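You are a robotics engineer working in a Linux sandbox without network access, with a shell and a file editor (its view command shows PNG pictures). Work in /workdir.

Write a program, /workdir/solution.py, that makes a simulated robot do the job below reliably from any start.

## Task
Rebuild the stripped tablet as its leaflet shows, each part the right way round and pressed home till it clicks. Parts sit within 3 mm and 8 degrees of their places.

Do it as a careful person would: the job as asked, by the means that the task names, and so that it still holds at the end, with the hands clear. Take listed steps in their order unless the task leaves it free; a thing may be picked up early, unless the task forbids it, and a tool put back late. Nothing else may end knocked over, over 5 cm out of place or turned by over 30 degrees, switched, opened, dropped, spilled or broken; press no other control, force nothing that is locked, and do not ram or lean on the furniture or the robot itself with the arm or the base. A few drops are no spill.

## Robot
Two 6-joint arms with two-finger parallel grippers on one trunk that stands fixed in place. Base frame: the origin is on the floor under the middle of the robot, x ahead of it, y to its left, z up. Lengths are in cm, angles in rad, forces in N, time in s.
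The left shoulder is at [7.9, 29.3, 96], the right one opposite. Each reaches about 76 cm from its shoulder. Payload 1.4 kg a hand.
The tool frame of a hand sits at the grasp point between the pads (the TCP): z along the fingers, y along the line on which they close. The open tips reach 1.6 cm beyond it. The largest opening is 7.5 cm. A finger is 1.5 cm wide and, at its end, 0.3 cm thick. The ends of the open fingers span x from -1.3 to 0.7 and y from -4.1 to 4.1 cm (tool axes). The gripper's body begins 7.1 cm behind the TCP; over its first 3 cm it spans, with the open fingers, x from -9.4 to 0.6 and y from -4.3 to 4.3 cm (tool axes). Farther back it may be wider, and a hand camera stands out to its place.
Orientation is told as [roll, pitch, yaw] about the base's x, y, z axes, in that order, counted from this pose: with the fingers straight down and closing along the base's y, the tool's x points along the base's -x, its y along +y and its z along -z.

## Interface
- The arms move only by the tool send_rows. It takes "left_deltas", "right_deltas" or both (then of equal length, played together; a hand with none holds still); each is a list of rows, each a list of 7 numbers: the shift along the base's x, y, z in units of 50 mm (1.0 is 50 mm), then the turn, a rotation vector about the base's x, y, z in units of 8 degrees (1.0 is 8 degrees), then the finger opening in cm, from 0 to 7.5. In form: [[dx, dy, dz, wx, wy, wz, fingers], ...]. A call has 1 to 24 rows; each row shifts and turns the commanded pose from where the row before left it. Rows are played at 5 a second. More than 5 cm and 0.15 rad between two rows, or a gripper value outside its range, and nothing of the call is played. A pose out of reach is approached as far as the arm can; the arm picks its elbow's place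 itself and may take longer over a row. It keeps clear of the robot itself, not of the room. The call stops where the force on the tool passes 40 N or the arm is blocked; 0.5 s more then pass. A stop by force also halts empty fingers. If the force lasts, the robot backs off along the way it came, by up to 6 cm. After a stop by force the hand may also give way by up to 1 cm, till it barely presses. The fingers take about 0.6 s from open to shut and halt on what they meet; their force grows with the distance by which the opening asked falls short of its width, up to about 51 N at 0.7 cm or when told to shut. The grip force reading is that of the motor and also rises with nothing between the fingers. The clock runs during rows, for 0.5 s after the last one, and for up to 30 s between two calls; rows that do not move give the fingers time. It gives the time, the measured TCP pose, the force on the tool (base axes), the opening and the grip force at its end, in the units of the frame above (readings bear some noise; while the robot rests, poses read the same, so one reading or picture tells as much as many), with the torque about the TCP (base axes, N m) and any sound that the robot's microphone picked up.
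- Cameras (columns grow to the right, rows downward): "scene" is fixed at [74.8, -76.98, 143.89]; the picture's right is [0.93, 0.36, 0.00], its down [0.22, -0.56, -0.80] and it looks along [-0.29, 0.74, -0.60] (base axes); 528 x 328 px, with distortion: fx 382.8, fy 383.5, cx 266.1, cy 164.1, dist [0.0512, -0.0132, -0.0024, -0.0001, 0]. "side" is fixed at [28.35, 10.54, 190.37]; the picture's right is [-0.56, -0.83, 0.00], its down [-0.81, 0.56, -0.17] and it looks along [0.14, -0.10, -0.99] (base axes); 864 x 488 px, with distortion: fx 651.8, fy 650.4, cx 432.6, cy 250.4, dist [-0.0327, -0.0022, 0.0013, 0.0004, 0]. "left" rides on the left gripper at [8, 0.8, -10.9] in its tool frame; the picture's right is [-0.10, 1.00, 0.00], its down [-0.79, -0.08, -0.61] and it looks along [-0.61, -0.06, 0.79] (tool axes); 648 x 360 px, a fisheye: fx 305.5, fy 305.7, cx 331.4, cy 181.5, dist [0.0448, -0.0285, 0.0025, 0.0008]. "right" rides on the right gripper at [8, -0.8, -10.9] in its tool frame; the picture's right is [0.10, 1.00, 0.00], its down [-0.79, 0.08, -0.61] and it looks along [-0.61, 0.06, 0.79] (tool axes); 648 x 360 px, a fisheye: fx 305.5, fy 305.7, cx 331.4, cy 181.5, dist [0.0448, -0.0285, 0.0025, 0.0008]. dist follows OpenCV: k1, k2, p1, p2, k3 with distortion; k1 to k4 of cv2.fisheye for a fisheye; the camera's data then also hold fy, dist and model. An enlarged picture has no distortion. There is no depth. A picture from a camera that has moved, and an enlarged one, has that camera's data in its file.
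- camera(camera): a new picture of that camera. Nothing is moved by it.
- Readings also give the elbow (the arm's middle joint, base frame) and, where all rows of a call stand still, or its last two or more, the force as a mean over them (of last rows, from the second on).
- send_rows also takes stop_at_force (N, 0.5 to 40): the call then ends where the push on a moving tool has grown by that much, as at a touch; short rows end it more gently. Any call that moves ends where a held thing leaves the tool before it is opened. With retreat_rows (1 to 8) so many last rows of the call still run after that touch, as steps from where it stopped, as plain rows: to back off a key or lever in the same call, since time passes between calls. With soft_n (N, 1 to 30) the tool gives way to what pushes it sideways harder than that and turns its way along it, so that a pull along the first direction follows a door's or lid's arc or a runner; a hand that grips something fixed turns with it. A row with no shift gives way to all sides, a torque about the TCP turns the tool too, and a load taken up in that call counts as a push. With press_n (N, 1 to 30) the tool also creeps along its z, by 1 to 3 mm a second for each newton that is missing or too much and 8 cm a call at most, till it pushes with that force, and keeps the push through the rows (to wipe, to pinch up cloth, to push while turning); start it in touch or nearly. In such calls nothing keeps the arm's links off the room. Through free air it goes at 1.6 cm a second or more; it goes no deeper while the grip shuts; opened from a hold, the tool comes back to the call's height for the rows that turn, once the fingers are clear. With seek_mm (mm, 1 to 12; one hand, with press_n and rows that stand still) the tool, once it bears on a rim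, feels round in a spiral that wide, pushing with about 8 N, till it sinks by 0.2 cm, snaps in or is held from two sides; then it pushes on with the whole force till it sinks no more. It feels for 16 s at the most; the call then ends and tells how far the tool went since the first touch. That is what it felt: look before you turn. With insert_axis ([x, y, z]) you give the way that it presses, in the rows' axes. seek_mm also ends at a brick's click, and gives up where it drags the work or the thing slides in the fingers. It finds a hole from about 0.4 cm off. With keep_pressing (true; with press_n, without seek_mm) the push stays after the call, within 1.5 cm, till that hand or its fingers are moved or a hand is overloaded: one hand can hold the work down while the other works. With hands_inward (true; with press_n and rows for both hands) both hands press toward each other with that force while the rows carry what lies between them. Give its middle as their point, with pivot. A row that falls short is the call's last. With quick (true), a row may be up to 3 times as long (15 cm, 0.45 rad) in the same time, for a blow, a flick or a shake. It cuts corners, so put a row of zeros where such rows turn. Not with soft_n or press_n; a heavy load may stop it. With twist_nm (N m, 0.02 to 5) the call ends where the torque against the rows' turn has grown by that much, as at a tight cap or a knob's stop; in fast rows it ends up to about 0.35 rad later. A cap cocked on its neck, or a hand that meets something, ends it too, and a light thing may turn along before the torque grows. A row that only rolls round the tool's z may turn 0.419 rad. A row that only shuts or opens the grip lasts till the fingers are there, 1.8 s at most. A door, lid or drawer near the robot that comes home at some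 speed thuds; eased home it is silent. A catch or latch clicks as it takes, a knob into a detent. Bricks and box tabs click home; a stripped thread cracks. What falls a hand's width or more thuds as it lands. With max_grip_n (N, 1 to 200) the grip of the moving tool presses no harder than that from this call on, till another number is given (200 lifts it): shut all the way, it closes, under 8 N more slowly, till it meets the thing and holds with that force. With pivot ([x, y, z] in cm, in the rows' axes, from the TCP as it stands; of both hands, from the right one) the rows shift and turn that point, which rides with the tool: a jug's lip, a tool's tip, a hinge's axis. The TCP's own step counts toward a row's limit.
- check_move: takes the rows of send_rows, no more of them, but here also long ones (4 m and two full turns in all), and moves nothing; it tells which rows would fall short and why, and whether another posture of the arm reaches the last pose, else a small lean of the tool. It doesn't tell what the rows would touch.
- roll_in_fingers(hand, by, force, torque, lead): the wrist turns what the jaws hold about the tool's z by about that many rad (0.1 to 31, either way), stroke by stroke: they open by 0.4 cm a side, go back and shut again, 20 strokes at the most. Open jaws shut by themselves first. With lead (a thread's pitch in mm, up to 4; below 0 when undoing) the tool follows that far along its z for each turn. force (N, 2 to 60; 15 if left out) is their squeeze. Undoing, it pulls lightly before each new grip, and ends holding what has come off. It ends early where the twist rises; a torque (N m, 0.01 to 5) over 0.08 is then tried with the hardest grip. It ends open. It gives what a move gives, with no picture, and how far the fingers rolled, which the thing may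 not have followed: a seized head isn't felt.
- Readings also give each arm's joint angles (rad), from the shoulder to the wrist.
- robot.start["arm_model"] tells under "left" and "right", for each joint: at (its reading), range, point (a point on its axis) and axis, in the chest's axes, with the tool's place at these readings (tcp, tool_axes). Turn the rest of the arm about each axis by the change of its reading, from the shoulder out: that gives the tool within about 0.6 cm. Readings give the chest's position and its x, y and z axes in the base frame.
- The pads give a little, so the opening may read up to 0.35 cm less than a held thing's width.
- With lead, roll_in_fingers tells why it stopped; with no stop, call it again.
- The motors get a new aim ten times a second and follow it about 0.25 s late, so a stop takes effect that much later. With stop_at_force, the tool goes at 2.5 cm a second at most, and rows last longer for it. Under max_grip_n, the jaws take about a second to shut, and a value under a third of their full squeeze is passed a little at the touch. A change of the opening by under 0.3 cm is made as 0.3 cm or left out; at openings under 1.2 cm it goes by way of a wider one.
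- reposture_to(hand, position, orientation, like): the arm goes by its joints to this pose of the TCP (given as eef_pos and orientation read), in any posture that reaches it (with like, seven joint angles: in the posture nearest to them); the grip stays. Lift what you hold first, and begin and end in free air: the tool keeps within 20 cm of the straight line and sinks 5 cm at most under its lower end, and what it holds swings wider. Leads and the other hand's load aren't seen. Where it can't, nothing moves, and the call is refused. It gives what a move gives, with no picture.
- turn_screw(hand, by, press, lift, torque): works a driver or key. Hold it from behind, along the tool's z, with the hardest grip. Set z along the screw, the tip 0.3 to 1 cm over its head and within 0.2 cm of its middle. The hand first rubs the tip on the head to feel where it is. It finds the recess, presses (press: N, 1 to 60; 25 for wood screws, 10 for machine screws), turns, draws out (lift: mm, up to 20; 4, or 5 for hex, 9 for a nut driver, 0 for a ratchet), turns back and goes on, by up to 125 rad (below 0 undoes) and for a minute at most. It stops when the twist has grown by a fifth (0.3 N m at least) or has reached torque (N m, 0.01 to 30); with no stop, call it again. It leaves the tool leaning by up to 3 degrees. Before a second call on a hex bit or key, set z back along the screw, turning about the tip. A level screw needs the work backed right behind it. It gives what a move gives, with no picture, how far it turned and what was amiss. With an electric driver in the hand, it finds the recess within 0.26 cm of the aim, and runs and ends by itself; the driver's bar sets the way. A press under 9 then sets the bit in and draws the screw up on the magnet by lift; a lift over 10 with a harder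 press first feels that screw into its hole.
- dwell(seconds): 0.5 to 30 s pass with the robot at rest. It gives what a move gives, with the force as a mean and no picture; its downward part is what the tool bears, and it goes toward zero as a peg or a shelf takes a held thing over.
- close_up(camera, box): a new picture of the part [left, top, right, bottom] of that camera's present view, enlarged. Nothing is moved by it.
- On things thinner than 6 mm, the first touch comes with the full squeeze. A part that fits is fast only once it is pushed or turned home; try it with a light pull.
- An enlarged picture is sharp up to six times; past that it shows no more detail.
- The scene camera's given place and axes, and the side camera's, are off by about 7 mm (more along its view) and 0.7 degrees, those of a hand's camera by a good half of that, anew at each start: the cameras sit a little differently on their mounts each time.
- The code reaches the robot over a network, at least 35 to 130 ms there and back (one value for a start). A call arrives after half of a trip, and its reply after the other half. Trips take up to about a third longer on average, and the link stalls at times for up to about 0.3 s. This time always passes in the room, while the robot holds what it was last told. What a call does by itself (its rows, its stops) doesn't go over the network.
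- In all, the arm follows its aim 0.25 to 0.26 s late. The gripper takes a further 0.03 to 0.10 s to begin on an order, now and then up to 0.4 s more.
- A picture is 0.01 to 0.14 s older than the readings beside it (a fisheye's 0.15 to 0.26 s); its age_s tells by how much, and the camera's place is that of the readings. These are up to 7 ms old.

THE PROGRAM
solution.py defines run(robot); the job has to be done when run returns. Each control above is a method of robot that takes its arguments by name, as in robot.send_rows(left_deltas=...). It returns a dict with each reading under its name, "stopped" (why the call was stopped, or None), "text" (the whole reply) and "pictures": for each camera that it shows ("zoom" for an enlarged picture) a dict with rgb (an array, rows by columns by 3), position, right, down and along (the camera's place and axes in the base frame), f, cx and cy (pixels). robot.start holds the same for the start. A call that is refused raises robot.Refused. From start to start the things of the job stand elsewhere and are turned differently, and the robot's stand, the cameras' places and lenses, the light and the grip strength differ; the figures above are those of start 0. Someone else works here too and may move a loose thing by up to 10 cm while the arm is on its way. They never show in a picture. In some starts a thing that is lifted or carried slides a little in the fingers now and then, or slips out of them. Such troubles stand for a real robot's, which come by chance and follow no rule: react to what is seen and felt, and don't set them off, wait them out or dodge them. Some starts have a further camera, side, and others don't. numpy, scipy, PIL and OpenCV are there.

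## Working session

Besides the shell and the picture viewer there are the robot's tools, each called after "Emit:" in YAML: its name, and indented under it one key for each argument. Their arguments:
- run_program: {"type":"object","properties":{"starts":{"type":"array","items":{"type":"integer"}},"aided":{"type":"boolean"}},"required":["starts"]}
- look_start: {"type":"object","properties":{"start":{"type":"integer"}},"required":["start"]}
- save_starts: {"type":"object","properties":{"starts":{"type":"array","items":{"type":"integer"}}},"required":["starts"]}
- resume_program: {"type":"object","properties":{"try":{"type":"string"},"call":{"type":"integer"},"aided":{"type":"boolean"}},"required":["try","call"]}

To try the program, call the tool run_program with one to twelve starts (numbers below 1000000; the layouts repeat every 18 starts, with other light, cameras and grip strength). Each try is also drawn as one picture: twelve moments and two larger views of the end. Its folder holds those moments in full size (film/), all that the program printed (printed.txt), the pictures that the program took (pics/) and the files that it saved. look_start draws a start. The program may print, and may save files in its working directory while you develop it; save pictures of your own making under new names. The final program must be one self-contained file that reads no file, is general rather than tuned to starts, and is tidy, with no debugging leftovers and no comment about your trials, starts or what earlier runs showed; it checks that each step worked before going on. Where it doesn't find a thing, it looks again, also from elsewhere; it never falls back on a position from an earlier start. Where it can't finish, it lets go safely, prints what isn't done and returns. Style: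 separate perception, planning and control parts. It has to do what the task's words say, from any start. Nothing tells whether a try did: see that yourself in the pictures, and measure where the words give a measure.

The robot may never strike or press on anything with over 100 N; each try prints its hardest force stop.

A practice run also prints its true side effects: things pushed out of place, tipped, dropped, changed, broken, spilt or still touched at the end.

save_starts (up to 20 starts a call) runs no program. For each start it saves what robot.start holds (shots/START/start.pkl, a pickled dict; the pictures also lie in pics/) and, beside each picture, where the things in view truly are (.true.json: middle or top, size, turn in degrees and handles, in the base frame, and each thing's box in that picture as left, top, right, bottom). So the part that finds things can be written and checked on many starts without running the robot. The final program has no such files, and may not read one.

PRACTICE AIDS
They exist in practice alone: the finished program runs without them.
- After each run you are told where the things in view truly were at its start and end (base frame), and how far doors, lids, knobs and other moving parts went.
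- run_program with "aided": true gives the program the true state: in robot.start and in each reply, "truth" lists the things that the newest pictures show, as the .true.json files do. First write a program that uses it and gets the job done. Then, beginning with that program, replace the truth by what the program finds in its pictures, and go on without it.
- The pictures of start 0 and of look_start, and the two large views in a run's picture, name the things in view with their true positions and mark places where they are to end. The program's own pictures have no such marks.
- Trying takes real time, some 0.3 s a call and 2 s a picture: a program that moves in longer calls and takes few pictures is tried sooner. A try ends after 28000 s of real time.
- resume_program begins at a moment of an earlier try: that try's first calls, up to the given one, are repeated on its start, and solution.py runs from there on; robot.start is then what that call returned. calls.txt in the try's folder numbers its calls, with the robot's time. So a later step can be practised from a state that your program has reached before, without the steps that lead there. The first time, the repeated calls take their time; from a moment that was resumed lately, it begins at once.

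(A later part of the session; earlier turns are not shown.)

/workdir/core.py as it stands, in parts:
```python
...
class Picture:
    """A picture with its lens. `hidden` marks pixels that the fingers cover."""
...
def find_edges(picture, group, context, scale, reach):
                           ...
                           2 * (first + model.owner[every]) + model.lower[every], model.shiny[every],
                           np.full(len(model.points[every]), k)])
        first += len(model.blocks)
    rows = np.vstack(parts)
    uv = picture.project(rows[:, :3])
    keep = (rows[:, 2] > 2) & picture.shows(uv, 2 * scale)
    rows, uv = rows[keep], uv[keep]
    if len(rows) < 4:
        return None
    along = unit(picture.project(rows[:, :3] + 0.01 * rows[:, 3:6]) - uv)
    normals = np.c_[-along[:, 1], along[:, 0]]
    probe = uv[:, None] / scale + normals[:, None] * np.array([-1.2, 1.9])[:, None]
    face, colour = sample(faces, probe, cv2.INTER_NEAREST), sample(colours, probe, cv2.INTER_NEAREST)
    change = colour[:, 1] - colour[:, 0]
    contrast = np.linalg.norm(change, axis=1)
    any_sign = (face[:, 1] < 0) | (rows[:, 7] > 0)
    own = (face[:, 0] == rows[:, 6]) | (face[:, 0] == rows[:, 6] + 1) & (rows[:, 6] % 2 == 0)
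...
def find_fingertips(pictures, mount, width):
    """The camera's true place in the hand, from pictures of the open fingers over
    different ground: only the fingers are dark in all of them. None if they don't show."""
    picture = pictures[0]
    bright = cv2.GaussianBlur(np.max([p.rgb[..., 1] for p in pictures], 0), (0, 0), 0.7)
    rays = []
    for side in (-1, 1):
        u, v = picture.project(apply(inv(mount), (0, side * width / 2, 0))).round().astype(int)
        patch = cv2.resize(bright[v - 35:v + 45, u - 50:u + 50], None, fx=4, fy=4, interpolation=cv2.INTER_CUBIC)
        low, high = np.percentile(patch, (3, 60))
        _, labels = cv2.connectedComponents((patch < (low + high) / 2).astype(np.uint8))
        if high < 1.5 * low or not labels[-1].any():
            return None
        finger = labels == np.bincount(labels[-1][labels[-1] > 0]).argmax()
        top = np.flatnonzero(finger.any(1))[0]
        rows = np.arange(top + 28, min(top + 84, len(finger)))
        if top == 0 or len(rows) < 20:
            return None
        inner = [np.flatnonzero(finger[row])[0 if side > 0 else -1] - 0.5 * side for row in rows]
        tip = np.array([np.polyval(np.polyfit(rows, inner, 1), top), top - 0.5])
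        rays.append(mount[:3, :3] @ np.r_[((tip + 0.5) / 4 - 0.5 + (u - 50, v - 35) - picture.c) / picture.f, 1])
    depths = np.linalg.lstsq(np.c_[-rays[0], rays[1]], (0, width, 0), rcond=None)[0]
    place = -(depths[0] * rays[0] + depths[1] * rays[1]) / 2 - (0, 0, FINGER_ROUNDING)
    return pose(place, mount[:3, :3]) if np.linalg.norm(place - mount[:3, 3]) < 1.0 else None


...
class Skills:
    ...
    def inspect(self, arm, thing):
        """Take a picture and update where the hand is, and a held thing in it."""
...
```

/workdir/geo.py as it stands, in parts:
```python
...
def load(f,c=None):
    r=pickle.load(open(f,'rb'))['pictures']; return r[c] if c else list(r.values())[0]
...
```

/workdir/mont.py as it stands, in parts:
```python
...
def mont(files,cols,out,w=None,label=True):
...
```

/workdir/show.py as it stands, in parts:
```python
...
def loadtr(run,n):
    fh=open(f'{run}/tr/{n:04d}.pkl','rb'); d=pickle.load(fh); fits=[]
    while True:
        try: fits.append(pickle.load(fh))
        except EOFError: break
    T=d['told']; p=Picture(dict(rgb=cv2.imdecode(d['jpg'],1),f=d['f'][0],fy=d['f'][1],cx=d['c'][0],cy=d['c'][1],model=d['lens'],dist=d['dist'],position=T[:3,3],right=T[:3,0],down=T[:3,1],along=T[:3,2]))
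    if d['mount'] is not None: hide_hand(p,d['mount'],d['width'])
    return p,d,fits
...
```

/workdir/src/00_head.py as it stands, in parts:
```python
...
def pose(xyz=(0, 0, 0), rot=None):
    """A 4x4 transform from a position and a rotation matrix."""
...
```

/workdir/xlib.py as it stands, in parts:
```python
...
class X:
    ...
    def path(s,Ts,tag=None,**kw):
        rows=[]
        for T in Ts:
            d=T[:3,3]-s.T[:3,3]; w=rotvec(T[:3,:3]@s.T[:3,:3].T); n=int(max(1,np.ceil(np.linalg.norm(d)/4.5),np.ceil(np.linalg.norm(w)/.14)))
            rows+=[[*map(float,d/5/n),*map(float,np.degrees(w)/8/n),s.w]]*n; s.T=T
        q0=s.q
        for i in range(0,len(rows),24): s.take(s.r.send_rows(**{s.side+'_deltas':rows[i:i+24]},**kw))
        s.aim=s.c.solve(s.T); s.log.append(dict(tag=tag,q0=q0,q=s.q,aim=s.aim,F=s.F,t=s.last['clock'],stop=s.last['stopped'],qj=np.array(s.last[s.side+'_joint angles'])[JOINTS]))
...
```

View /workdir/runs/018_start10/film.png

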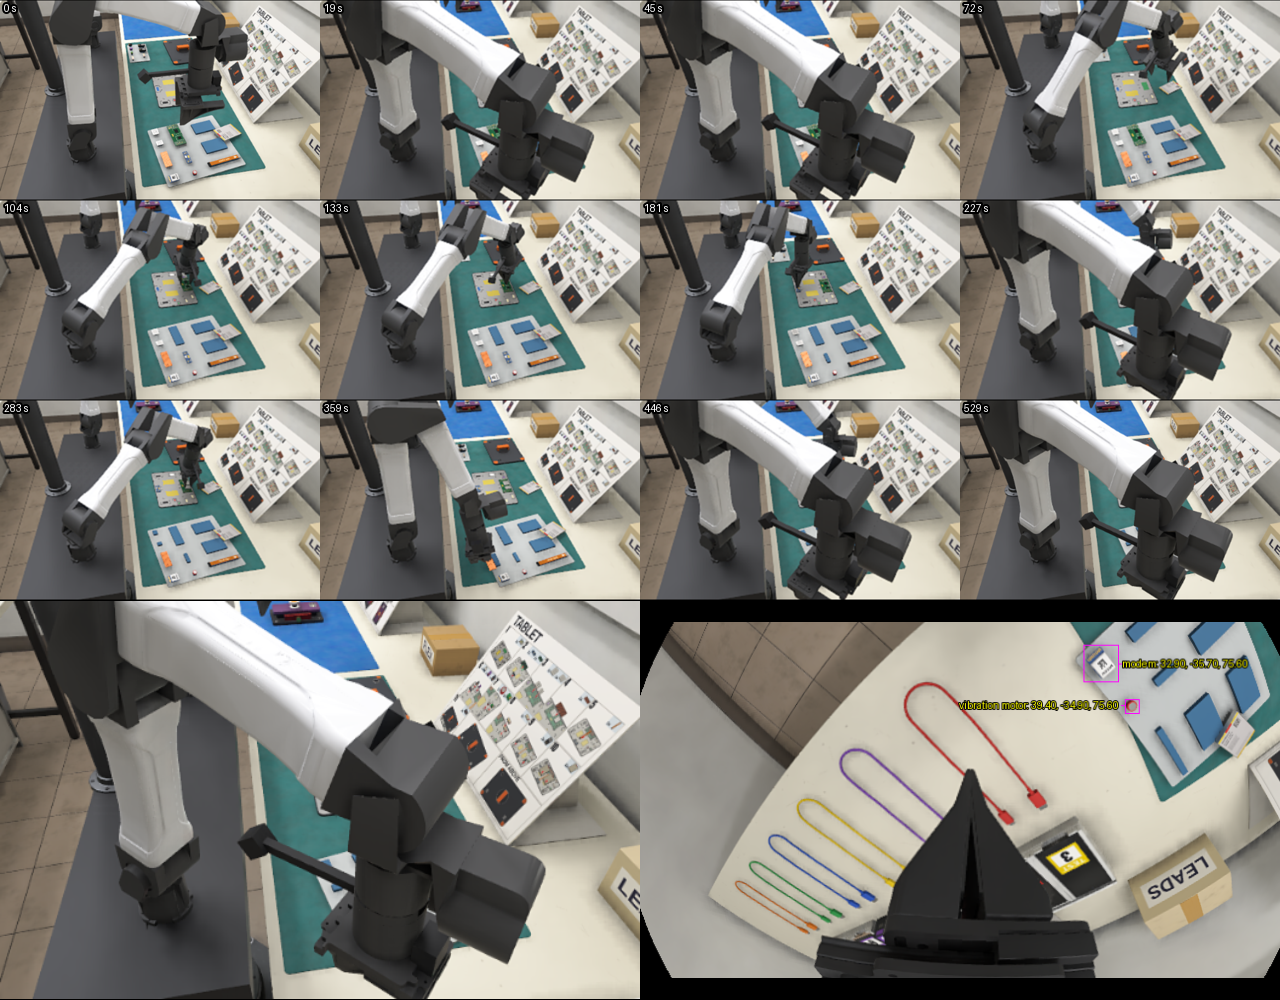

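```bash
cd /workdir; awk '$1>=243 && $1<=252' runs/018_start10/log.txt | cut -c1-160; echo; grep -v "^ *[0-9]* *[0-9.]* *#" runs/018_start3/log.txt | cut -c1-200 | head -130
```

```text
 243  329.8         #82 sight 0.69 680
 243  329.8         #82 measure heat sink 0.57 102
 243  329.8       servo [-0.079 -0.261  0.001  0.021 -0.004] z 0.10 |e| 1.4
 245  331.4         #83 sight 0.67 654
 245  331.4         #83 measure heat sink 0.59 105
 245  331.4       servo [0.003 0.016 0.002 0.031 0.004] z 0.11 |e| 0.5
 247  333.2         #84 sight 0.61 525
 247  333.2         #84 measure heat sink 0.52 93
 247  333.2         #84 measure heat sink 0.55 99
 247  333.2         #84 hunt heat sink q=0.81 0.87 155
 247  333.2         #84 hunt heat sink q=0.82 0.87 156
 247  333.2         #84 hunt heat sink q=0.52 0.59 106
 247  333.2         #84 hunt heat sink q=0.51 0.58 105
 247  333.2         #84 hunt heat sink q=0.38 0.46 82
 247  333.2         #84 hunt heat sink q=0.38 0.46 82
 247  333.2       servo [-8.438 17.946 -0.903  1.083 -2.862] z 0.65 |e| 84.6
 250  343.6         #85 sight 0.15 90
 250  343.6         #85 measure heat sink 0.27 48
 250  343.6         #85 measure heat sink 0.51 103
 250  343.6         #85 hunt heat sink q=0.72 0.81 134
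 250  343.6         #85 hunt heat sink q=0.72 0.81 133
 250  343.6         #85 hunt heat sink q=0.56 0.63 104
 250  343.6         #85 hunt heat sink q=0.63 0.71 119
 250  343.6         #85 hunt heat sink q=0.44 0.49 74
 250  343.6         #85 hunt heat sink q=0.43 0.47 72
 250  343.6       servo [-0.298 -0.561  0.003 -0.176 -0.273] z 1.17 |e| 4.4
 252  346.7         #86 sight 0.07 44
 252  346.7         #86 measure heat sink 0.56 101
 252  346.7       servo [ 0.292 -0.353 -0.012  0.008 -0.011] z 0.41 |e| 1.6

  32   56.3    mount left [ 0.116  0.046 -0.308]
  47   82.1    found battery 0.81 [ 36.697 -13.282  74.414] yaw 111 tilt 4
  49   86.3    found battery 0.76 [41.316 -1.359 74.664] yaw 21 tilt 1
  49   86.3 CHECKPOINT 49 surveyed pics 33 real 104s cpu 44s
  49   86.3 == clear battery [ 36.697 -13.282  74.414]
  49   86.3    route right cost 0.0 + 0.1 pitch 10 at [0.   0.4  0.26] w 5.6 open 7.2 7.5 [-12.    -12.5    -0.35   -0.     -0.     -1.571] tilt 0.00
  53   93.8       servo [ 0.449  0.134 -0.001 -0.012  0.003] z -0.15 |e| 2.4
  55   95.8       servo [ 0.181  0.165 -0.004  0.     0.007] z -0.24 |e| 1.2
  57   97.5       servo [ 0.212  0.168  0.005 -0.017  0.007] z -0.03 |e| 1.0
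  60  103.0    closed w 0.00 tips at [0.112 0.675 0.15 ]
  60  103.0    SETBACK the battery is not in the fingers
  64  110.4    found battery 0.81 [ 36.773 -13.447  74.363] yaw 110 tilt 4
  64  110.4    route right cost 0.0 + 0.1 pitch 10 at [0.   0.4  0.26] w 5.6 open 7.2 7.5 [-12.    -12.5    -0.35   -0.     -0.     -1.571] tilt 0.00
  68  117.2       servo [ 0.629 -0.01   0.001 -0.003  0.   ] z -0.17 |e| 3.1
  70  119.2       servo [ 0.233 -0.016 -0.004  0.011 -0.002] z -0.15 |e| 1.3
  72  120.5       servo [ 0.13   0.019 -0.004  0.016 -0.001] z -0.14 |e| 0.9
  74  122.1       servo [ 0.147  0.017  0.007 -0.003 -0.001] z -0.02 |e| 0.4
  77  127.2    closed w 0.00 tips at [2.67  0.52  0.148]
  77  127.2    SETBACK the battery is not in the fingers
  81  136.3    found battery 0.80 [ 37.761 -15.644  74.343] yaw 116 tilt 4
  81  136.3    route right cost 0.0 + 0.1 pitch 10 at [0.   0.4  0.26] w 5.6 open 7.2 7.5 [-12.    -12.5    -0.35   -0.     -0.     -1.571] tilt 0.00
  85  143.0       servo [ 0.721 -0.096  0.005  0.     0.002] z 0.08 |e| 3.6
  87  144.4       servo [-0.062 -0.055 -0.013  0.027 -0.004] z 0.14 |e| 1.2
  89  146.2       servo [-0.243 -0.041 -0.004  0.008 -0.003] z 0.26 |e| 0.7
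  91  147.7       servo [-0.118 -0.051 -0.002  0.002 -0.003] z 0.07 |e| 0.4
  94  153.0    closed w 0.00 tips at [1.058 0.637 0.17 ]
  94  153.0    SETBACK the battery is not in the fingers
  98  160.7    found battery 0.81 [ 38.382 -16.314  74.346] yaw 117 tilt 4
  98  160.7    route right cost 0.0 + 0.1 pitch 10 at [0.   0.4  0.26] w 5.6 open 7.2 7.5 [-12.    -12.5    -0.35   -0.     -0.     -1.571] tilt 0.00
 102  167.3       servo [ 0.425 -0.179 -0.001  0.005 -0.003] z -0.04 |e| 2.3
 104  168.9       servo [ 0.213 -0.126 -0.003  0.013 -0.003] z -0.02 |e| 1.3
 106  170.1       servo [ 0.142 -0.04  -0.001  0.018  0.001] z -0.01 |e| 1.0
 108  172.0       servo [ 0.076 -0.032  0.008 -0.002  0.001] z 0.11 |e| 0.3
 111  177.5    closed w 0.00 tips at [0.035 0.561 0.25 ]
 111  177.5    SETBACK the battery is not in the fingers
 115  185.1    found battery 0.82 [ 38.382 -16.315  74.344] yaw 117 tilt 4
 115  185.1    route right cost 0.0 + 0.1 pitch 10 at [0.   0.4  0.26] w 5.6 open 7.2 7.5 [-12.    -12.5    -0.35   -0.     -0.     -1.571] tilt 0.00
 119  192.0       servo [ 0.711 -0.163  0.002  0.001  0.   ] z -0.01 |e| 3.6
 121  193.4       servo [ 0.303  0.062 -0.004  0.017 -0.002] z 0.03 |e| 1.7
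 123  194.9       servo [ 0.038  0.099 -0.005  0.02  -0.   ] z -0.16 |e| 0.9
 125  196.5       servo [ 0.042  0.098  0.003  0.001 -0.   ] z -0.03 |e| 0.4
 128  202.0    closed w 0.00 tips at [1.921 1.092 0.477]
 128  202.0    SETBACK the battery is not in the fingers
 132  211.7    found battery 0.84 [ 39.594 -17.125  74.158] yaw 105 tilt 0
 132  211.7    route right cost 1.4 + 0.2 pitch 10 at [-0.   -1.2   0.26] w 5.6 open 7.2 6.3 [ 12.    -12.5    -0.35   -0.     -0.     -1.571] tilt 0.00
 136  220.2       servo [ 0.676 -0.048 -0.006 -0.     0.005] z -0.12 |e| 3.4
 138  221.8       servo [ 0.014  0.088 -0.008  0.024  0.004] z 0.00 |e| 1.1
 140  223.6       servo [ 0.095 -0.023  0.002 -0.002  0.004] z -0.14 |e| 0.3
 141  225.1    STOPPED send_rows stopped in row 1 (right hand): the held thing left the tool; the commanded pose is now the measured one
 143  227.8    SETBACK stopped in row 1 (right hand): the held thing left the tool; the commanded pose is now the measured one
 143  227.8    route right cost 0.0 + 0.1 pitch 10 at [0.   0.4  0.26] w 5.6 open 7.2 7.5 [-12.    -12.5    -0.35   -0.     -0.     -1.571] tilt 0.00
 147  231.7       servo [ 0.416  0.184  0.014  0.006 -0.007] z -0.28 |e| 2.4
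 149  233.3       servo [ 0.261  0.167  0.014  0.012 -0.001] z -0.27 |e| 1.7
 151  235.1       servo [ 0.202  0.129  0.011  0.014 -0.001] z -0.26 |e| 1.4
 153  236.9       servo [ 0.154  0.105  0.01   0.015 -0.001] z -0.25 |e| 1.2
 155  238.7       servo [ 0.004  0.088  0.015  0.006 -0.001] z 0.21 |e| 0.5
 157  240.4       servo [ 0.041  0.084  0.017  0.004 -0.001] z 0.13 |e| 0.5
 160  245.7    closed w 0.00 tips at [1.701 0.759 0.139]
 160  245.7    SETBACK the battery is not in the fingers
 164  254.7    found battery 0.81 [ 40.061 -18.259  74.243] yaw 95 tilt 1
 164  254.7 == clear battery [41.316 -1.359 74.664]
 164  254.7    route left cost 0.1 + 0.1 pitch 10 at [0.   0.4  0.26] w 5.6 open 7.2 7.5 [  0.    -12.5    -0.35    0.      0.      1.571] tilt 0.00
 169  268.9       servo [ 0.45  -0.048  0.001 -0.013  0.015] z -0.53 |e| 2.3
 171  270.5       servo [ 0.287 -0.149  0.006 -0.007  0.015] z -0.52 |e| 1.7
 173  272.1       servo [ 0.284 -0.168  0.007 -0.007  0.016] z -0.50 |e| 1.7
 175  273.7       servo [ 0.286 -0.19   0.007 -0.006  0.018] z -0.48 |e| 1.8
 177  275.3       servo [ 0.286 -0.208  0.007 -0.005  0.019] z -0.46 |e| 1.9
 179  276.9       servo [ 0.189 -0.273  0.011 -0.001  0.019] z -0.33 |e| 1.8
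 181  278.9       servo [ 0.039 -0.062  0.022 -0.01   0.019] z -0.33 |e| 1.1
 183  280.5       servo [ 0.091 -0.075  0.013 -0.019  0.026] z -0.16 |e| 0.7
 185  281.9       servo [ 0.085 -0.096  0.013 -0.018  0.026] z -0.13 |e| 0.7
 188  284.7    closed w 5.54 tips at [0.021 0.469 0.128]
 194  292.2       servo [ 0.272  0.14  -0.007 -0.005  0.008] z -0.43 |e| 1.2
 196  293.8       servo [ 0.221  0.049 -0.003 -0.002  0.007] z -0.43 |e| 0.9
 198  295.3       servo [ 0.219  0.042 -0.004 -0.001  0.007] z -0.43 |e| 0.8
 200  296.9       servo [ 0.207  0.022 -0.003  0.001  0.007] z -0.41 |e| 0.8
 202  298.5       servo [ 0.205  0.001 -0.003  0.002  0.008] z -0.39 |e| 0.8
 204  300.1       servo [ 0.211 -0.009 -0.003  0.002  0.009] z -0.36 |e| 0.8
 206  301.7       servo [ 0.214 -0.016 -0.002  0.002  0.008] z -0.33 |e| 0.8
 208  303.1       servo [ 0.206 -0.03  -0.002  0.003  0.008] z -0.32 |e| 0.8
 210  304.5       servo [ 0.212 -0.033 -0.002  0.003  0.008] z -0.29 |e| 0.8
 212  305.8       servo [ 0.213 -0.039 -0.001  0.003  0.008] z -0.27 |e| 0.8
 214  307.4    landed [ 0.056  0.176 -0.044 -0.001  0.002 -0.009] gap -0.05
 218  310.8    lies [ 0.061  0.191  0.     0.     0.    -0.01 ]
 218  310.8 CHECKPOINT 218 == fit main board pics 110 real 346s cpu 97s
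 218  310.8    route right cost 2.6 + 0.2 pitch 34 at [ 0.091 -0.    -0.11 ] w 4.0 open 5.6 6.0 final tilt 0.00
 224  328.0       servo [-0.06  -0.509 -0.003  0.002  0.002] z 0.02 |e| 2.6
 226  330.0       servo [-0.053 -0.249 -0.005  0.012  0.002] z 0.02 |e| 1.3
 228  331.7       servo [-0.031 -0.224 -0.005  0.01   0.009] z 0.01 |e| 1.2
 230  333.5       servo [-0.049 -0.232 -0.008 -0.016  0.009] z 0.02 |e| 1.0
 233  336.4    closed w 3.91 tips at [ 0.165 -0.152 -0.137]
 239  345.4       servo [-0.013 -0.378 -0.007 -0.018  0.   ] z -0.53 |e| 7.7
 241  347.0       servo [-0.069 -0.37  -0.01  -0.017 -0.   ] z -0.51 |e| 7.6
 243  348.7       servo [-0.071 -0.366 -0.01  -0.017 -0.   ] z -0.49 |e| 7.6
 245  350.3       servo [-0.071 -0.367 -0.01  -0.017 -0.   ] z -0.47 |e| 7.6
 247  351.9       servo [-0.071 -0.367 -0.01  -0.016 -0.   ] z -0.46 |e| 7.6
 249  353.6       servo [-0.069 -0.37  -0.01  -0.016 -0.   ] z -0.44 |e| 7.6
 251  355.2       servo [-0.07  -0.366 -0.01  -0.016 -0.   ] z -0.42 |e| 7.5
 253  356.8       servo [-0.072 -0.357 -0.01  -0.015 -0.001] z -0.40 |e| 7.4
 255  358.4       servo [-0.073 -0.351 -0.011 -0.014 -0.   ] z -0.37 |e| 7.3
 257  360.1       servo [-0.075 -0.345 -0.011 -0.014 -0.   ] z -0.34 |e| 7.1
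 259  361.5       servo [-0.079 -0.335 -0.011 -0.014 -0.001] z -0.32 |e| 7.0
 261  362.9       servo [-0.081 -0.327 -0.011 -0.013 -0.   ] z -0.29 |e| 6.8
 263  364.8       servo [-0.069  0.063 -0.01   0.004  0.   ] z -0.27 |e| 1.9
 265  366.0       servo [-0.046  0.044 -0.009  0.003  0.   ] z -0.28 |e| 1.3
 267  367.6    landed [-0.067  0.106  0.282  0.001  0.007  0.001] gap 0.25
 269  369.3    landed [-0.058  0.089  0.24  -0.001  0.007  0.001] gap 0.20
 271  370.9    landed [-0.042 -0.004  0.154 -0.003  0.007  0.   ] gap 0.12
 275  374.3    lies [-0.044 -0.     0.     0.     0.     0.001]
 279  382.3       servo [ 0.497 -0.051  0.004  0.006 -0.005] z -0.04 |e| 1.7
 281  384.5       servo [ 0.333 -0.009 -0.001  0.011 -0.006] z -0.02 |e| 1.1
 284  389.6    pushed 12 lag 6.8 tip [ 0.446 -0.496 -0.301]
 285  391.4    pushed 18 lag 10.2 tip [ 0.475 -0.475 -0.293]
 286  393.2    HEARD heard: snap
 286  393.2    pushed 24 lag 13.3 tip [ 0.477 -0.476 -0.437]
 288  396.1    DONE main board [-0.044 -0.     0.11   0.     0.     0.001] TRUE tablet main board [53.9, -2.0, 74.7] yaw -90.0 tilt 0 z [74.6, 74.9]
 288  396.1 CHECKPOINT 288 == fit socket board pics 137 real 444s cpu 105s
 288  396.1    route right cost 0.4 + 0.1 pitch 0 at [ 0.5  -0.   -0.11] w 1.6 open 3.2 3.6 final tilt 0.00
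 292  404.7       servo [-0.063 -0.646 -0.01  -0.005  0.002] z -0.04 |e| 3.3
 294  406.9       servo [-0.049 -0.157 -0.014  0.013 -0.008] z -0.06 |e| 0.9
 296  408.9       servo [-0.106 -0.238 -0.019 -0.02  -0.006] z -0.12 |e| 1.0
 299  412.4    closed w 0.00 tips at [ 0.473 -0.495 -0.11 ]
 299  412.4    SETBACK the socket board is not in the fingers
 304  423.5    found socket board 0.76 [ 42.651 -35.627  75.42 ] yaw -86 tilt 2
 304  423.5    route right cost 0.5 + 0.1 pitch 10 at [-0.   -0.4  -0.11] w 4.4 open 6.0 6.4 final tilt 0.00
 308  432.7       servo [ 0.544 -0.454 -0.001 -0.003 -0.006] z 0.03 |e| 3.5
 310  434.9       servo [ 0.064 -0.267  0.01   0.013  0.001] z -0.00 |e| 1.5
 312  436.6       servo [-0.082 -0.061  0.018  0.021 -0.004] z -0.00 |e| 1.0
 314  438.8       servo [ 0.038 -0.097  0.012 -0.016 -0.005] z -0.11 |e| 0.5
 317  443.5    closed w 0.79 tips at [-0.125 -0.466 -0.238]
```

```bash
cd /workdir; awk '$1>=25 && $1<=49' runs/018_start3/log.txt | cut -c1-120 | grep -v hunt; ls runs/018_start3/pics | sed -n 10,40p | tr '\n' ' '
```

```text
  32   56.3    mount left [ 0.116  0.046 -0.308]
  32   56.3         #9 sight 0.84 2187
  45   79.3         #10 sight 0.79 1685
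  47   82.1         #11 sight 0.82 602
  47   82.1    found battery 0.81 [ 36.697 -13.282  74.414] yaw 111 tilt 4
  49   86.3         #12 sight 0.71 1506
  49   86.3    found battery 0.76 [41.316 -1.359 74.664] yaw 21 tilt 1
  49   86.3 CHECKPOINT 49 surveyed pics 33 real 104s cpu 44s
  49   86.3 == clear battery [ 36.697 -13.282  74.414]
  49   86.3    route right cost 0.0 + 0.1 pitch 10 at [0.   0.4  0.26] w 5.6 open 7.2 7.5 [-12.    -12.5    -0.35   -0. 
006_side.png 007_scene.json 007_scene.png 008_zoom.json 008_zoom.png 009_zoom.json 009_zoom.png 010_zoom.json 010_zoom.png 011_zoom.json 011_zoom.png 012_zoom.json 012_zoom.png 013_zoom.json 013_zoom.png 015_zoom.json 015_zoom.png 016_zoom.json 016_zoom.png 017_zoom.json 017_zoom.png 019_zoom.json 019_zoom.png 020_zoom.json 020_zoom.png 021_zoom.json 021_zoom.png 023_zoom.json 023_zoom.png 024_zoom.json 024_zoom.png 
```

```bash
cd /workdir; cat mont.py; cat vt.py; ls runs/018_start3/pics | grep png | sed -n 18,36p | tr '\n' ' '; python - <<'E'
import sys; sys.path.insert(0,'/workdir')
from mont import *
import cv2
ims=[cv2.imread(f'/workdir/runs/018_start3/pics/{n:03d}_zoom.png')[...,::-1] for n in (28,30,32,35,37,39,41,43,45) if __import__('os').path.exists(f'/workdir/runs/018_start3/pics/{n:03d}_zoom.png')]
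print(len(ims)); mont(ims,5,'/workdir/v/a.png',330)
E
```

```text
import sys
from PIL import Image, ImageDraw
def mont(files,cols,out,w=None,label=True):
    ims=[Image.open(f).convert('RGB') if isinstance(f,str) else Image.fromarray(f) for f in files]
    if w: ims=[i.resize((w,int(i.height*w/i.width)),Image.LANCZOS) for i in ims]
    W=max(i.width for i in ims); H=max(i.height for i in ims); rows=(len(ims)+cols-1)//cols
    M=Image.new('RGB',(W*cols,H*rows))
    for k,i in enumerate(ims):
        if label and isinstance(files[k],str): ImageDraw.Draw(i).text((3,3),files[k].split('/')[-1],fill=(255,0,255))
        M.paste(i,((k%cols)*W,(k//cols)*H))
    M.save(out)
if __name__=='__main__':
    mont(sys.argv[4:],int(sys.argv[1]),sys.argv[3],int(sys.argv[2]) or None)
from core import *
import pickle,time
from PIL import Image
from mont import mont
def loadpic(f,c=None):
    r=pickle.load(open(f,'rb'))['pictures']; return Picture(r[c] if c else list(r.values())[0])
def overlay(pic,group,context=(),up=1,reach=4):
    im=cv2.resize(pic.rgb.astype(np.uint8),None,fx=up,fy=up,interpolation=cv2.INTER_CUBIC)
    im[cv2.resize(pic.hidden.astype(np.uint8),None,fx=up,fy=up)>0]+=np.uint8([40,0,0])
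    e=find_edges(pic,list(group),list(context),1,reach)
    if e is None: return im
    uv=pic.project(e.points); gaps=e.places-(uv*e.normals).sum(1)[:,None]; hit=((abs(gaps)<1.5)&(e.strength>0)).any(1)
    for (u,v),h in zip(uv,hit):
        u,v=int(round((u+.5)*up-.5)),int(round((v+.5)*up-.5))
        im[max(v-(up>1),0):v+1,max(u-(up>1),0):u+1]=(0,255,0) if h else (255,0,255)
        if not h: im[v:v+2,u:u+2]=(255,0,255)
    return im
def tray_group(name,skip=('battery',)):
    return [(MODELS[name],np.eye(4))]+[(MODELS[k],flat(x,y,PEDESTAL)) for k,x,y in TRAYS[name] if k not in skip]
def acquire(pic,group,W,reach=4,density=4,yr=.16,sig=(2,2,2,.1,.1,.1)):
    c=search(pic,pic.told,group,W[:3,3],reach,yaw_of(W)+np.arange(-yr,yr+.01,.08),density)
    fs=[fit(pic,group,inv(pic.told)@T,sig,slack=.9) for s,T in c[:2]]
    k=int(np.argmax([f.count*f.score for f in fs])); return c[k][0],fs[k]
021_zoom.png 023_zoom.png 024_zoom.png 026_zoom.png 027_zoom.png 028_zoom.png 030_zoom.png 031_zoom.png 032_zoom.png 036_zoom.png 038_zoom.png 040_zoom.png 045_zoom.png 048_zoom.png 050_zoom.png 053_zoom.png 055_zoom.png 058_zoom.png 060_zoom.png 4
```

```bash
cd /workdir; python mont.py 5 330 v/a.png $(for n in 036 038 040 045 048 050 053 055 058 060; do echo runs/018_start3/pics/${n}_zoom.png; done)
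```

```text
(no output)
```

View /workdir/v/a.png

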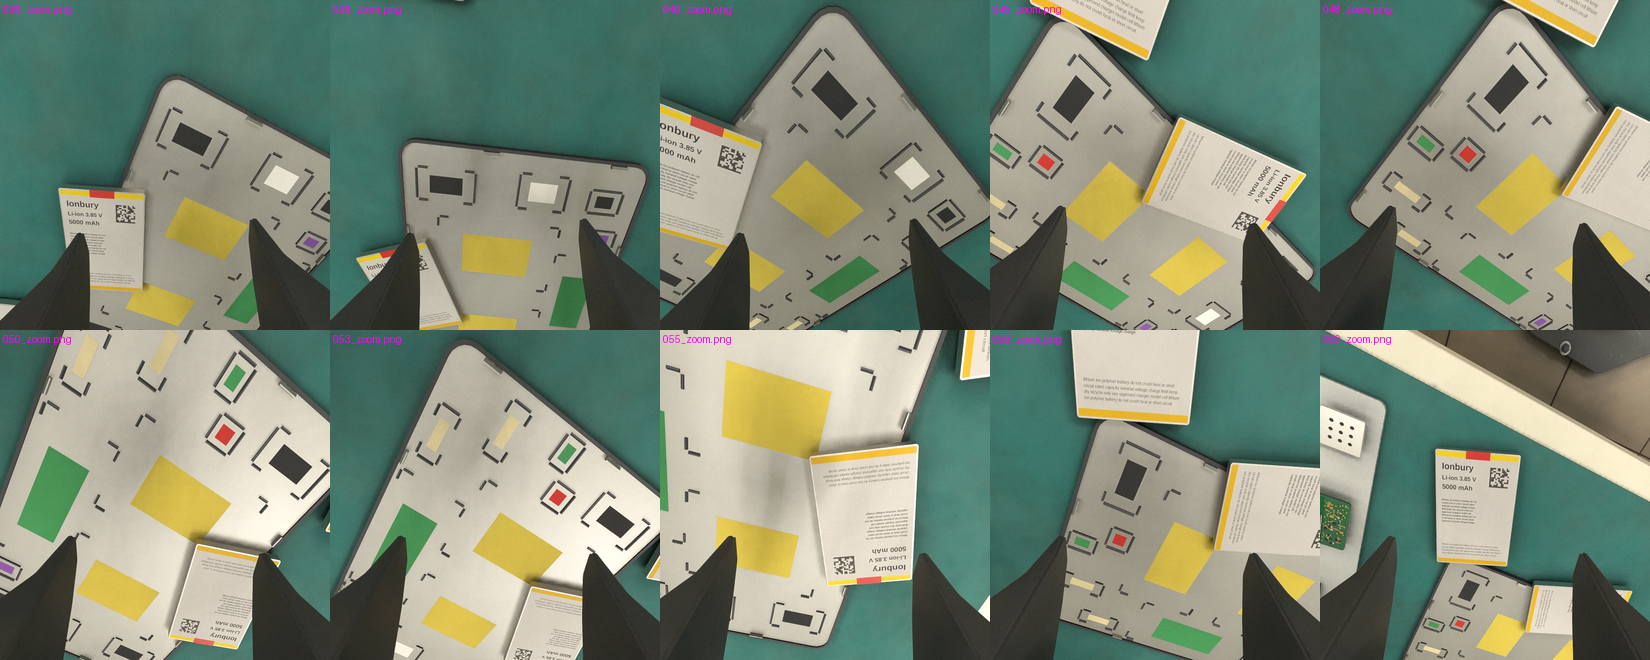

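```bash
cd /workdir; cat runs/018_start3/pics/045_zoom.json; cat > t12.py <<'E'
from vt import *
import json,sys
def pic(run,n,kind='zoom'):
    d=json.load(open(f'runs/{run}/pics/{n:03d}_{kind}.json')); d['rgb']=np.array(Image.open(f'runs/{run}/pics/{n:03d}_{kind}.png').convert('RGB')); return d
if __name__=='__main__':
    from show import loadtr
    p,d,f=loadtr('runs/018_start3',10); print(d['mount'],d['width'])
    import inspect,core
    src=inspect.getsource(core.find_fingertips).replace("    return pose(place","    print(place-mount[:3,3],depths)\n    return pose(place").replace("            return None","            print('none',side,u,v,low,high); return None")
    exec(src)
    ps=[Picture(pic('018_start3',n)) for n in (45,48,50,53,55,58)]
    for k in (3,4,6): find_fingertips(ps[:k],d['mount'],7.5)
E
python t12.py
```

```text
{"position": [37.38, -12.2, 94.77], "right": [-0.7176, 0.6963, 0.0185], "down": [0.5602, 0.5611, 0.6094], "along": [0.414, 0.4476, -0.7927], "f": 644.9, "cx": 327.8, "cy": 517.2, "age_s": 0.162}[[ 9.59582835e-02 -7.86842155e-01 -6.09648612e-01  7.45258065e+00]
 [ 9.95384791e-01  7.65070044e-02  5.79292382e-02 -8.38421692e-01]
 [ 1.06122243e-03 -6.12393747e-01  7.90552195e-01 -1.24624655e+01]
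 [ 0.00000000e+00  0.00000000e+00  0.00000000e+00  1.00000000e+00]] 7.49
[-0.92092111  0.1330702   0.61624444] [13.07992522 13.52202079]
[-0.92008764  0.13377206  0.6095506 ] [13.0860442 13.5274204]
[-0.92524261  0.13858819  0.61955994] [13.07475331 13.51604206]
```

```bash
cd /workdir; python - <<'E'
import pickle,glob,numpy as np
np.set_printoptions(precision=2,suppress=True)
for f in sorted(glob.glob('shots/*/start.pkl'),key=lambda f:int(f.split('/')[1])):
    s=pickle.load(open(f,'rb')); p=s['pictures']
    print(f.split('/')[1],list(p),np.array(p['scene']['position']),np.array(p['scene']['along']),round(p['scene']['f']),p['scene']['rgb'].shape[:2],np.array(p['side']['position']) if 'side' in p else None, s['left_eef_pos'],s['right_eef_pos'])
E
python show.py 018_start10 F 82 83 84
```

```text
0 ['scene', 'right', 'left', 'side'] [ 74.8  -76.98 143.89] [-0.29  0.74 -0.6 ] 383 (328, 528) [ 28.35  10.54 190.37] [35.49, 17.5, 95.25] [26.36, -45.76, 98.35]
1 ['scene', 'right', 'left', 'side'] [ 73.41  82.3  136.91] [-0.43 -0.71 -0.56] 390 (328, 528) [ 14.75   2.37 183.47] [35.77, 47.93, 95.37] [31.96, -23.39, 98.1]
2 ['scene', 'right', 'left', 'side'] [ 34.2  -82.55 153.89] [ 0.22  0.7  -0.68] 388 (328, 528) [ 14.68  -1.23 185.21] [29.38, 40.94, 100.5] [22.02, -50.67, 97.43]
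3 ['scene', 'right', 'left', 'side'] [ 63.1  -50.27 172.42] [-0.26  0.39 -0.89] 320 (328, 528) [ 12.16  13.97 187.52] [30.47, 37.46, 94.82] [28.3, -31.78, 95.08]
4 ['scene', 'right', 'left', 'side'] [ 11.75 -68.75 142.89] [ 0.37  0.66 -0.66] 324 (328, 528) [ 72.51 -23.87 179.94] [29.68, 40.1, 95.02] [30.69, -25.1, 95.13]
5 ['scene', 'right', 'left', 'side'] [ 64.16 -64.   159.09] [-0.28  0.52 -0.81] 316 (328, 528) [ 14.74  23.8  179.64] [30.61, 37.81, 95.07] [35.81, -31.51, 95.19]
6 ['scene', 'right', 'left', 'side'] [-18.67 -57.08 194.24] [ 0.44  0.38 -0.81] 434 (328, 528) [ 15.38  20.22 187.35] [30.01, 39.0, 94.87] [27.56, -28.57, 102.48]
7 ['scene', 'right', 'left', 'side'] [ 18.8   81.24 160.55] [ 0.25 -0.56 -0.79] 320 (328, 528) [ 24.11  11.7  187.25] [25.19, 10.05, 101.86] [34.41, -19.22, 95.24]
8 ['scene', 'right', 'left', 'side'] [ 21.91  84.34 139.12] [ 0.18 -0.77 -0.61] 342 (328, 528) [ 73.03   8.34 181.76] [26.47, 6.22, 98.1] [31.94, -23.35, 97.31]
9 ['scene', 'right', 'left', 'side'] [-15.05  52.55 161.81] [ 0.5  -0.44 -0.75] 412 (328, 528) [ 21.12   9.48 189.15] [29.55, 39.97, 95.1] [30.39, -25.39, 97.56]
10 ['scene', 'right', 'left', 'side'] [ 19.81 -74.8  139.36] [ 0.13  0.75 -0.65] 408 (328, 528) [ 10.55   2.61 184.31] [29.67, 40.02, 94.96] [32.6, -28.07, 95.22]
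11 ['scene', 'right', 'left', 'side'] [ 21.01 -68.76 162.45] [ 0.33  0.6  -0.73] 434 (328, 528) [ 31.98  18.89 193.05] [32.59, 7.96, 95.34] [23.74, -49.28, 99.95]
12 ['scene', 'right', 'left', 'side'] [ 68.61 -66.17 142.72] [-0.32  0.69 -0.65] 329 (328, 528) [  5.84  12.36 180.52] [28.21, 42.75, 99.64] [31.72, -23.09, 100.42]
13 ['scene', 'right', 'left', 'side'] [ 75.12 -86.8  188.49] [-0.23  0.58 -0.78] 434 (328, 528) [ 29.76  19.07 187.23] [29.54, 40.12, 94.92] [31.78, -28.74, 95.17]
14 ['scene', 'right', 'left', 'side'] [ -2.18  89.13 137.37] [ 0.46 -0.67 -0.58] 426 (328, 528) [  4.77  35.57 177.22] [28.73, 16.97, 101.09] [31.55, -10.19, 95.28]
15 ['scene', 'right', 'left', 'side'] [ 62.52  96.98 147.89] [-0.16 -0.73 -0.67] 319 (328, 528) [ 28.29  24.   186.44] [30.69, 54.64, 95.34] [31.11, -11.44, 98.32]
16 ['scene', 'right', 'left', 'side'] [  1.14  88.   139.81] [ 0.32 -0.72 -0.62] 426 (328, 528) [ 11.03  34.65 180.48] [35.17, 17.91, 95.23] [31.35, -11.37, 99.17]
17 ['scene', 'right', 'left', 'side'] [ 44.23  80.42 140.18] [ 0.06 -0.8  -0.6 ] 331 (328, 528) [ 14.76   5.05 181.54] [26.77, 3.79, 99.44] [31.21, -33.71, 101.67]
18 ['scene', 'right', 'left', 'side'] [ 46.7  -70.53 162.12] [-0.01  0.69 -0.73] 382 (328, 528) [ 22.18  -0.09 189.41] [30.61, 12.88, 97.66] [32.79, -52.01, 95.33]
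19 ['scene', 'right', 'left', 'side'] [ 62.06  81.69 145.37] [-0.32 -0.7  -0.65] 352 (328, 528) [ -0.31   4.63 178.9 ] [28.26, 42.84, 94.87] [32.93, -21.98, 95.18]
20 ['scene', 'right', 'left', 'side'] [ 41.85 -88.54 147.81] [ 0.17  0.76 -0.63] 394 (328, 528) [ 12.33 -15.   221.33] [29.02, 41.07, 99.4] [22.09, -50.8, 97.11]
21 ['scene', 'right', 'left', 'side'] [  8.86 -72.37 146.7 ] [ 0.37  0.64 -0.68] 374 (328, 528) [ 65.6  -19.55 185.91] [30.62, 37.53, 94.79] [30.19, -25.69, 95.14]
22 ['scene', 'right', 'left', 'side'] [ 11.39  88.83 105.11] [ 0.4  -0.88 -0.26] 434 (328, 528) [ 17.17   7.33 181.38] [29.7, 40.17, 99.57] [34.03, -31.81, 95.17]
23 ['scene', 'right', 'left', 'side'] [ 79.16 -72.1  142.  ] [-0.43  0.61 -0.66] 342 (328, 528) [ 17.87 -78.01 141.99] [27.38, 2.08, 95.44] [29.37, -26.49, 95.13]
36 ['scene', 'right', 'left', 'side'] [ 35.92  94.94 136.23] [ 0.26 -0.78 -0.57] 366 (328, 528) [ 31.88  24.27 183.67] [26.06, 46.2, 99.84] [30.66, -13.89, 101.34]
37 ['scene', 'right', 'left', 'side'] [ 69.45  89.09 127.54] [-0.4  -0.79 -0.47] 406 (328, 528) [  0.82   8.38 179.48] [35.85, 47.7, 95.56] [33.89, -20.33, 95.21]
38 ['scene', 'right', 'left', 'side'] [ 31.1  -65.19 170.79] [ 0.23  0.52 -0.82] 380 (328, 528) [ 28.81  -8.72 190.62] [28.94, 41.0, 95.06] [21.64, -50.42, 101.68]
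39 ['scene', 'right', 'left', 'side'] [ 12.58  18.08 187.18] [ 0.27 -0.17 -0.95] 412 (328, 528) [ 69.35  -7.87 187.17] [30.55, 37.51, 94.8] [30.82, -30.83, 95.12]
100 ['scene', 'right', 'left', 'side'] [  2.06 -78.38 185.48] [ 0.22  0.6  -0.77] 434 (328, 528) [  0.07  -3.23 180.63] [37.68, 44.12, 95.23] [30.96, -28.96, 95.2]
101 ['scene', 'right', 'left', 'side'] [ 35.16 -88.07 149.95] [ 0.18  0.77 -0.61] 434 (328, 528) [ 20.79   1.34 192.01] [35.73, 47.72, 95.63] [28.75, -56.58, 95.46]
102 ['scene', 'right', 'left', 'side'] [  1.22  83.61 140.4 ] [ 0.45 -0.62 -0.64] 434 (328, 528) [ 67.55  33.76 183.14] [28.36, 43.07, 98.02] [32.68, -21.38, 95.34]
103 ['scene', 'right', 'left', 'side'] [ -5.78 103.98 158.4 ] [ 0.39 -0.73 -0.56] 434 (328, 528) [ 23.93  31.38 182.73] [29.56, 40.05, 94.72] [30.48, -25.62, 95.11]
1004 ['scene', 'right', 'left', 'side'] [ 12.73  73.02 162.8 ] [ 0.25 -0.51 -0.83] 379 (328, 528) [ 67.95  29.33 178.46] [35.59, 16.89, 95.2] [31.38, -10.62, 95.24]
1005 ['scene', 'right', 'left', 'side'] [  0.25  84.65 141.29] [ 0.49 -0.64 -0.6 ] 387 (328, 528) [ 22.19   7.42 190.7 ] [29.37, 15.87, 99.51] [27.38, -44.15, 95.01]
5006 ['scene', 'right', 'left', 'side'] [ 56.5  -97.31 143.14] [-0.03  0.82 -0.58] 406 (328, 528) [ 15.27 -11.72 186.18] [28.94, 41.03, 95.03] [26.66, -58.09, 95.37]
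77777 ['scene', 'right', 'left', 'side'] [ 28.4   27.66 180.93] [ 0.16 -0.27 -0.95] 327 (328, 528) [ 41.78 -38.11 180.92] [30.33, 38.53, 95.06] [26.63, -29.57, 102.44]
500001 ['scene', 'right', 'left', 'side'] [ 13.52  88.91 148.81] [ 0.32 -0.66 -0.68] 388 (328, 528) [ 76.33  -4.04 181.96] [29.19, 16.58, 98.55] [31.57, -11.14, 98.88]
900002 ['scene', 'right', 'left', 'side'] [ 19.23 -94.79 188.93] [ 0.26  0.61 -0.75] 434 (328, 528) [ 10.71  -1.35 221.66] [29.45, 41.1, 99.97] [21.78, -50.54, 100.55]
```

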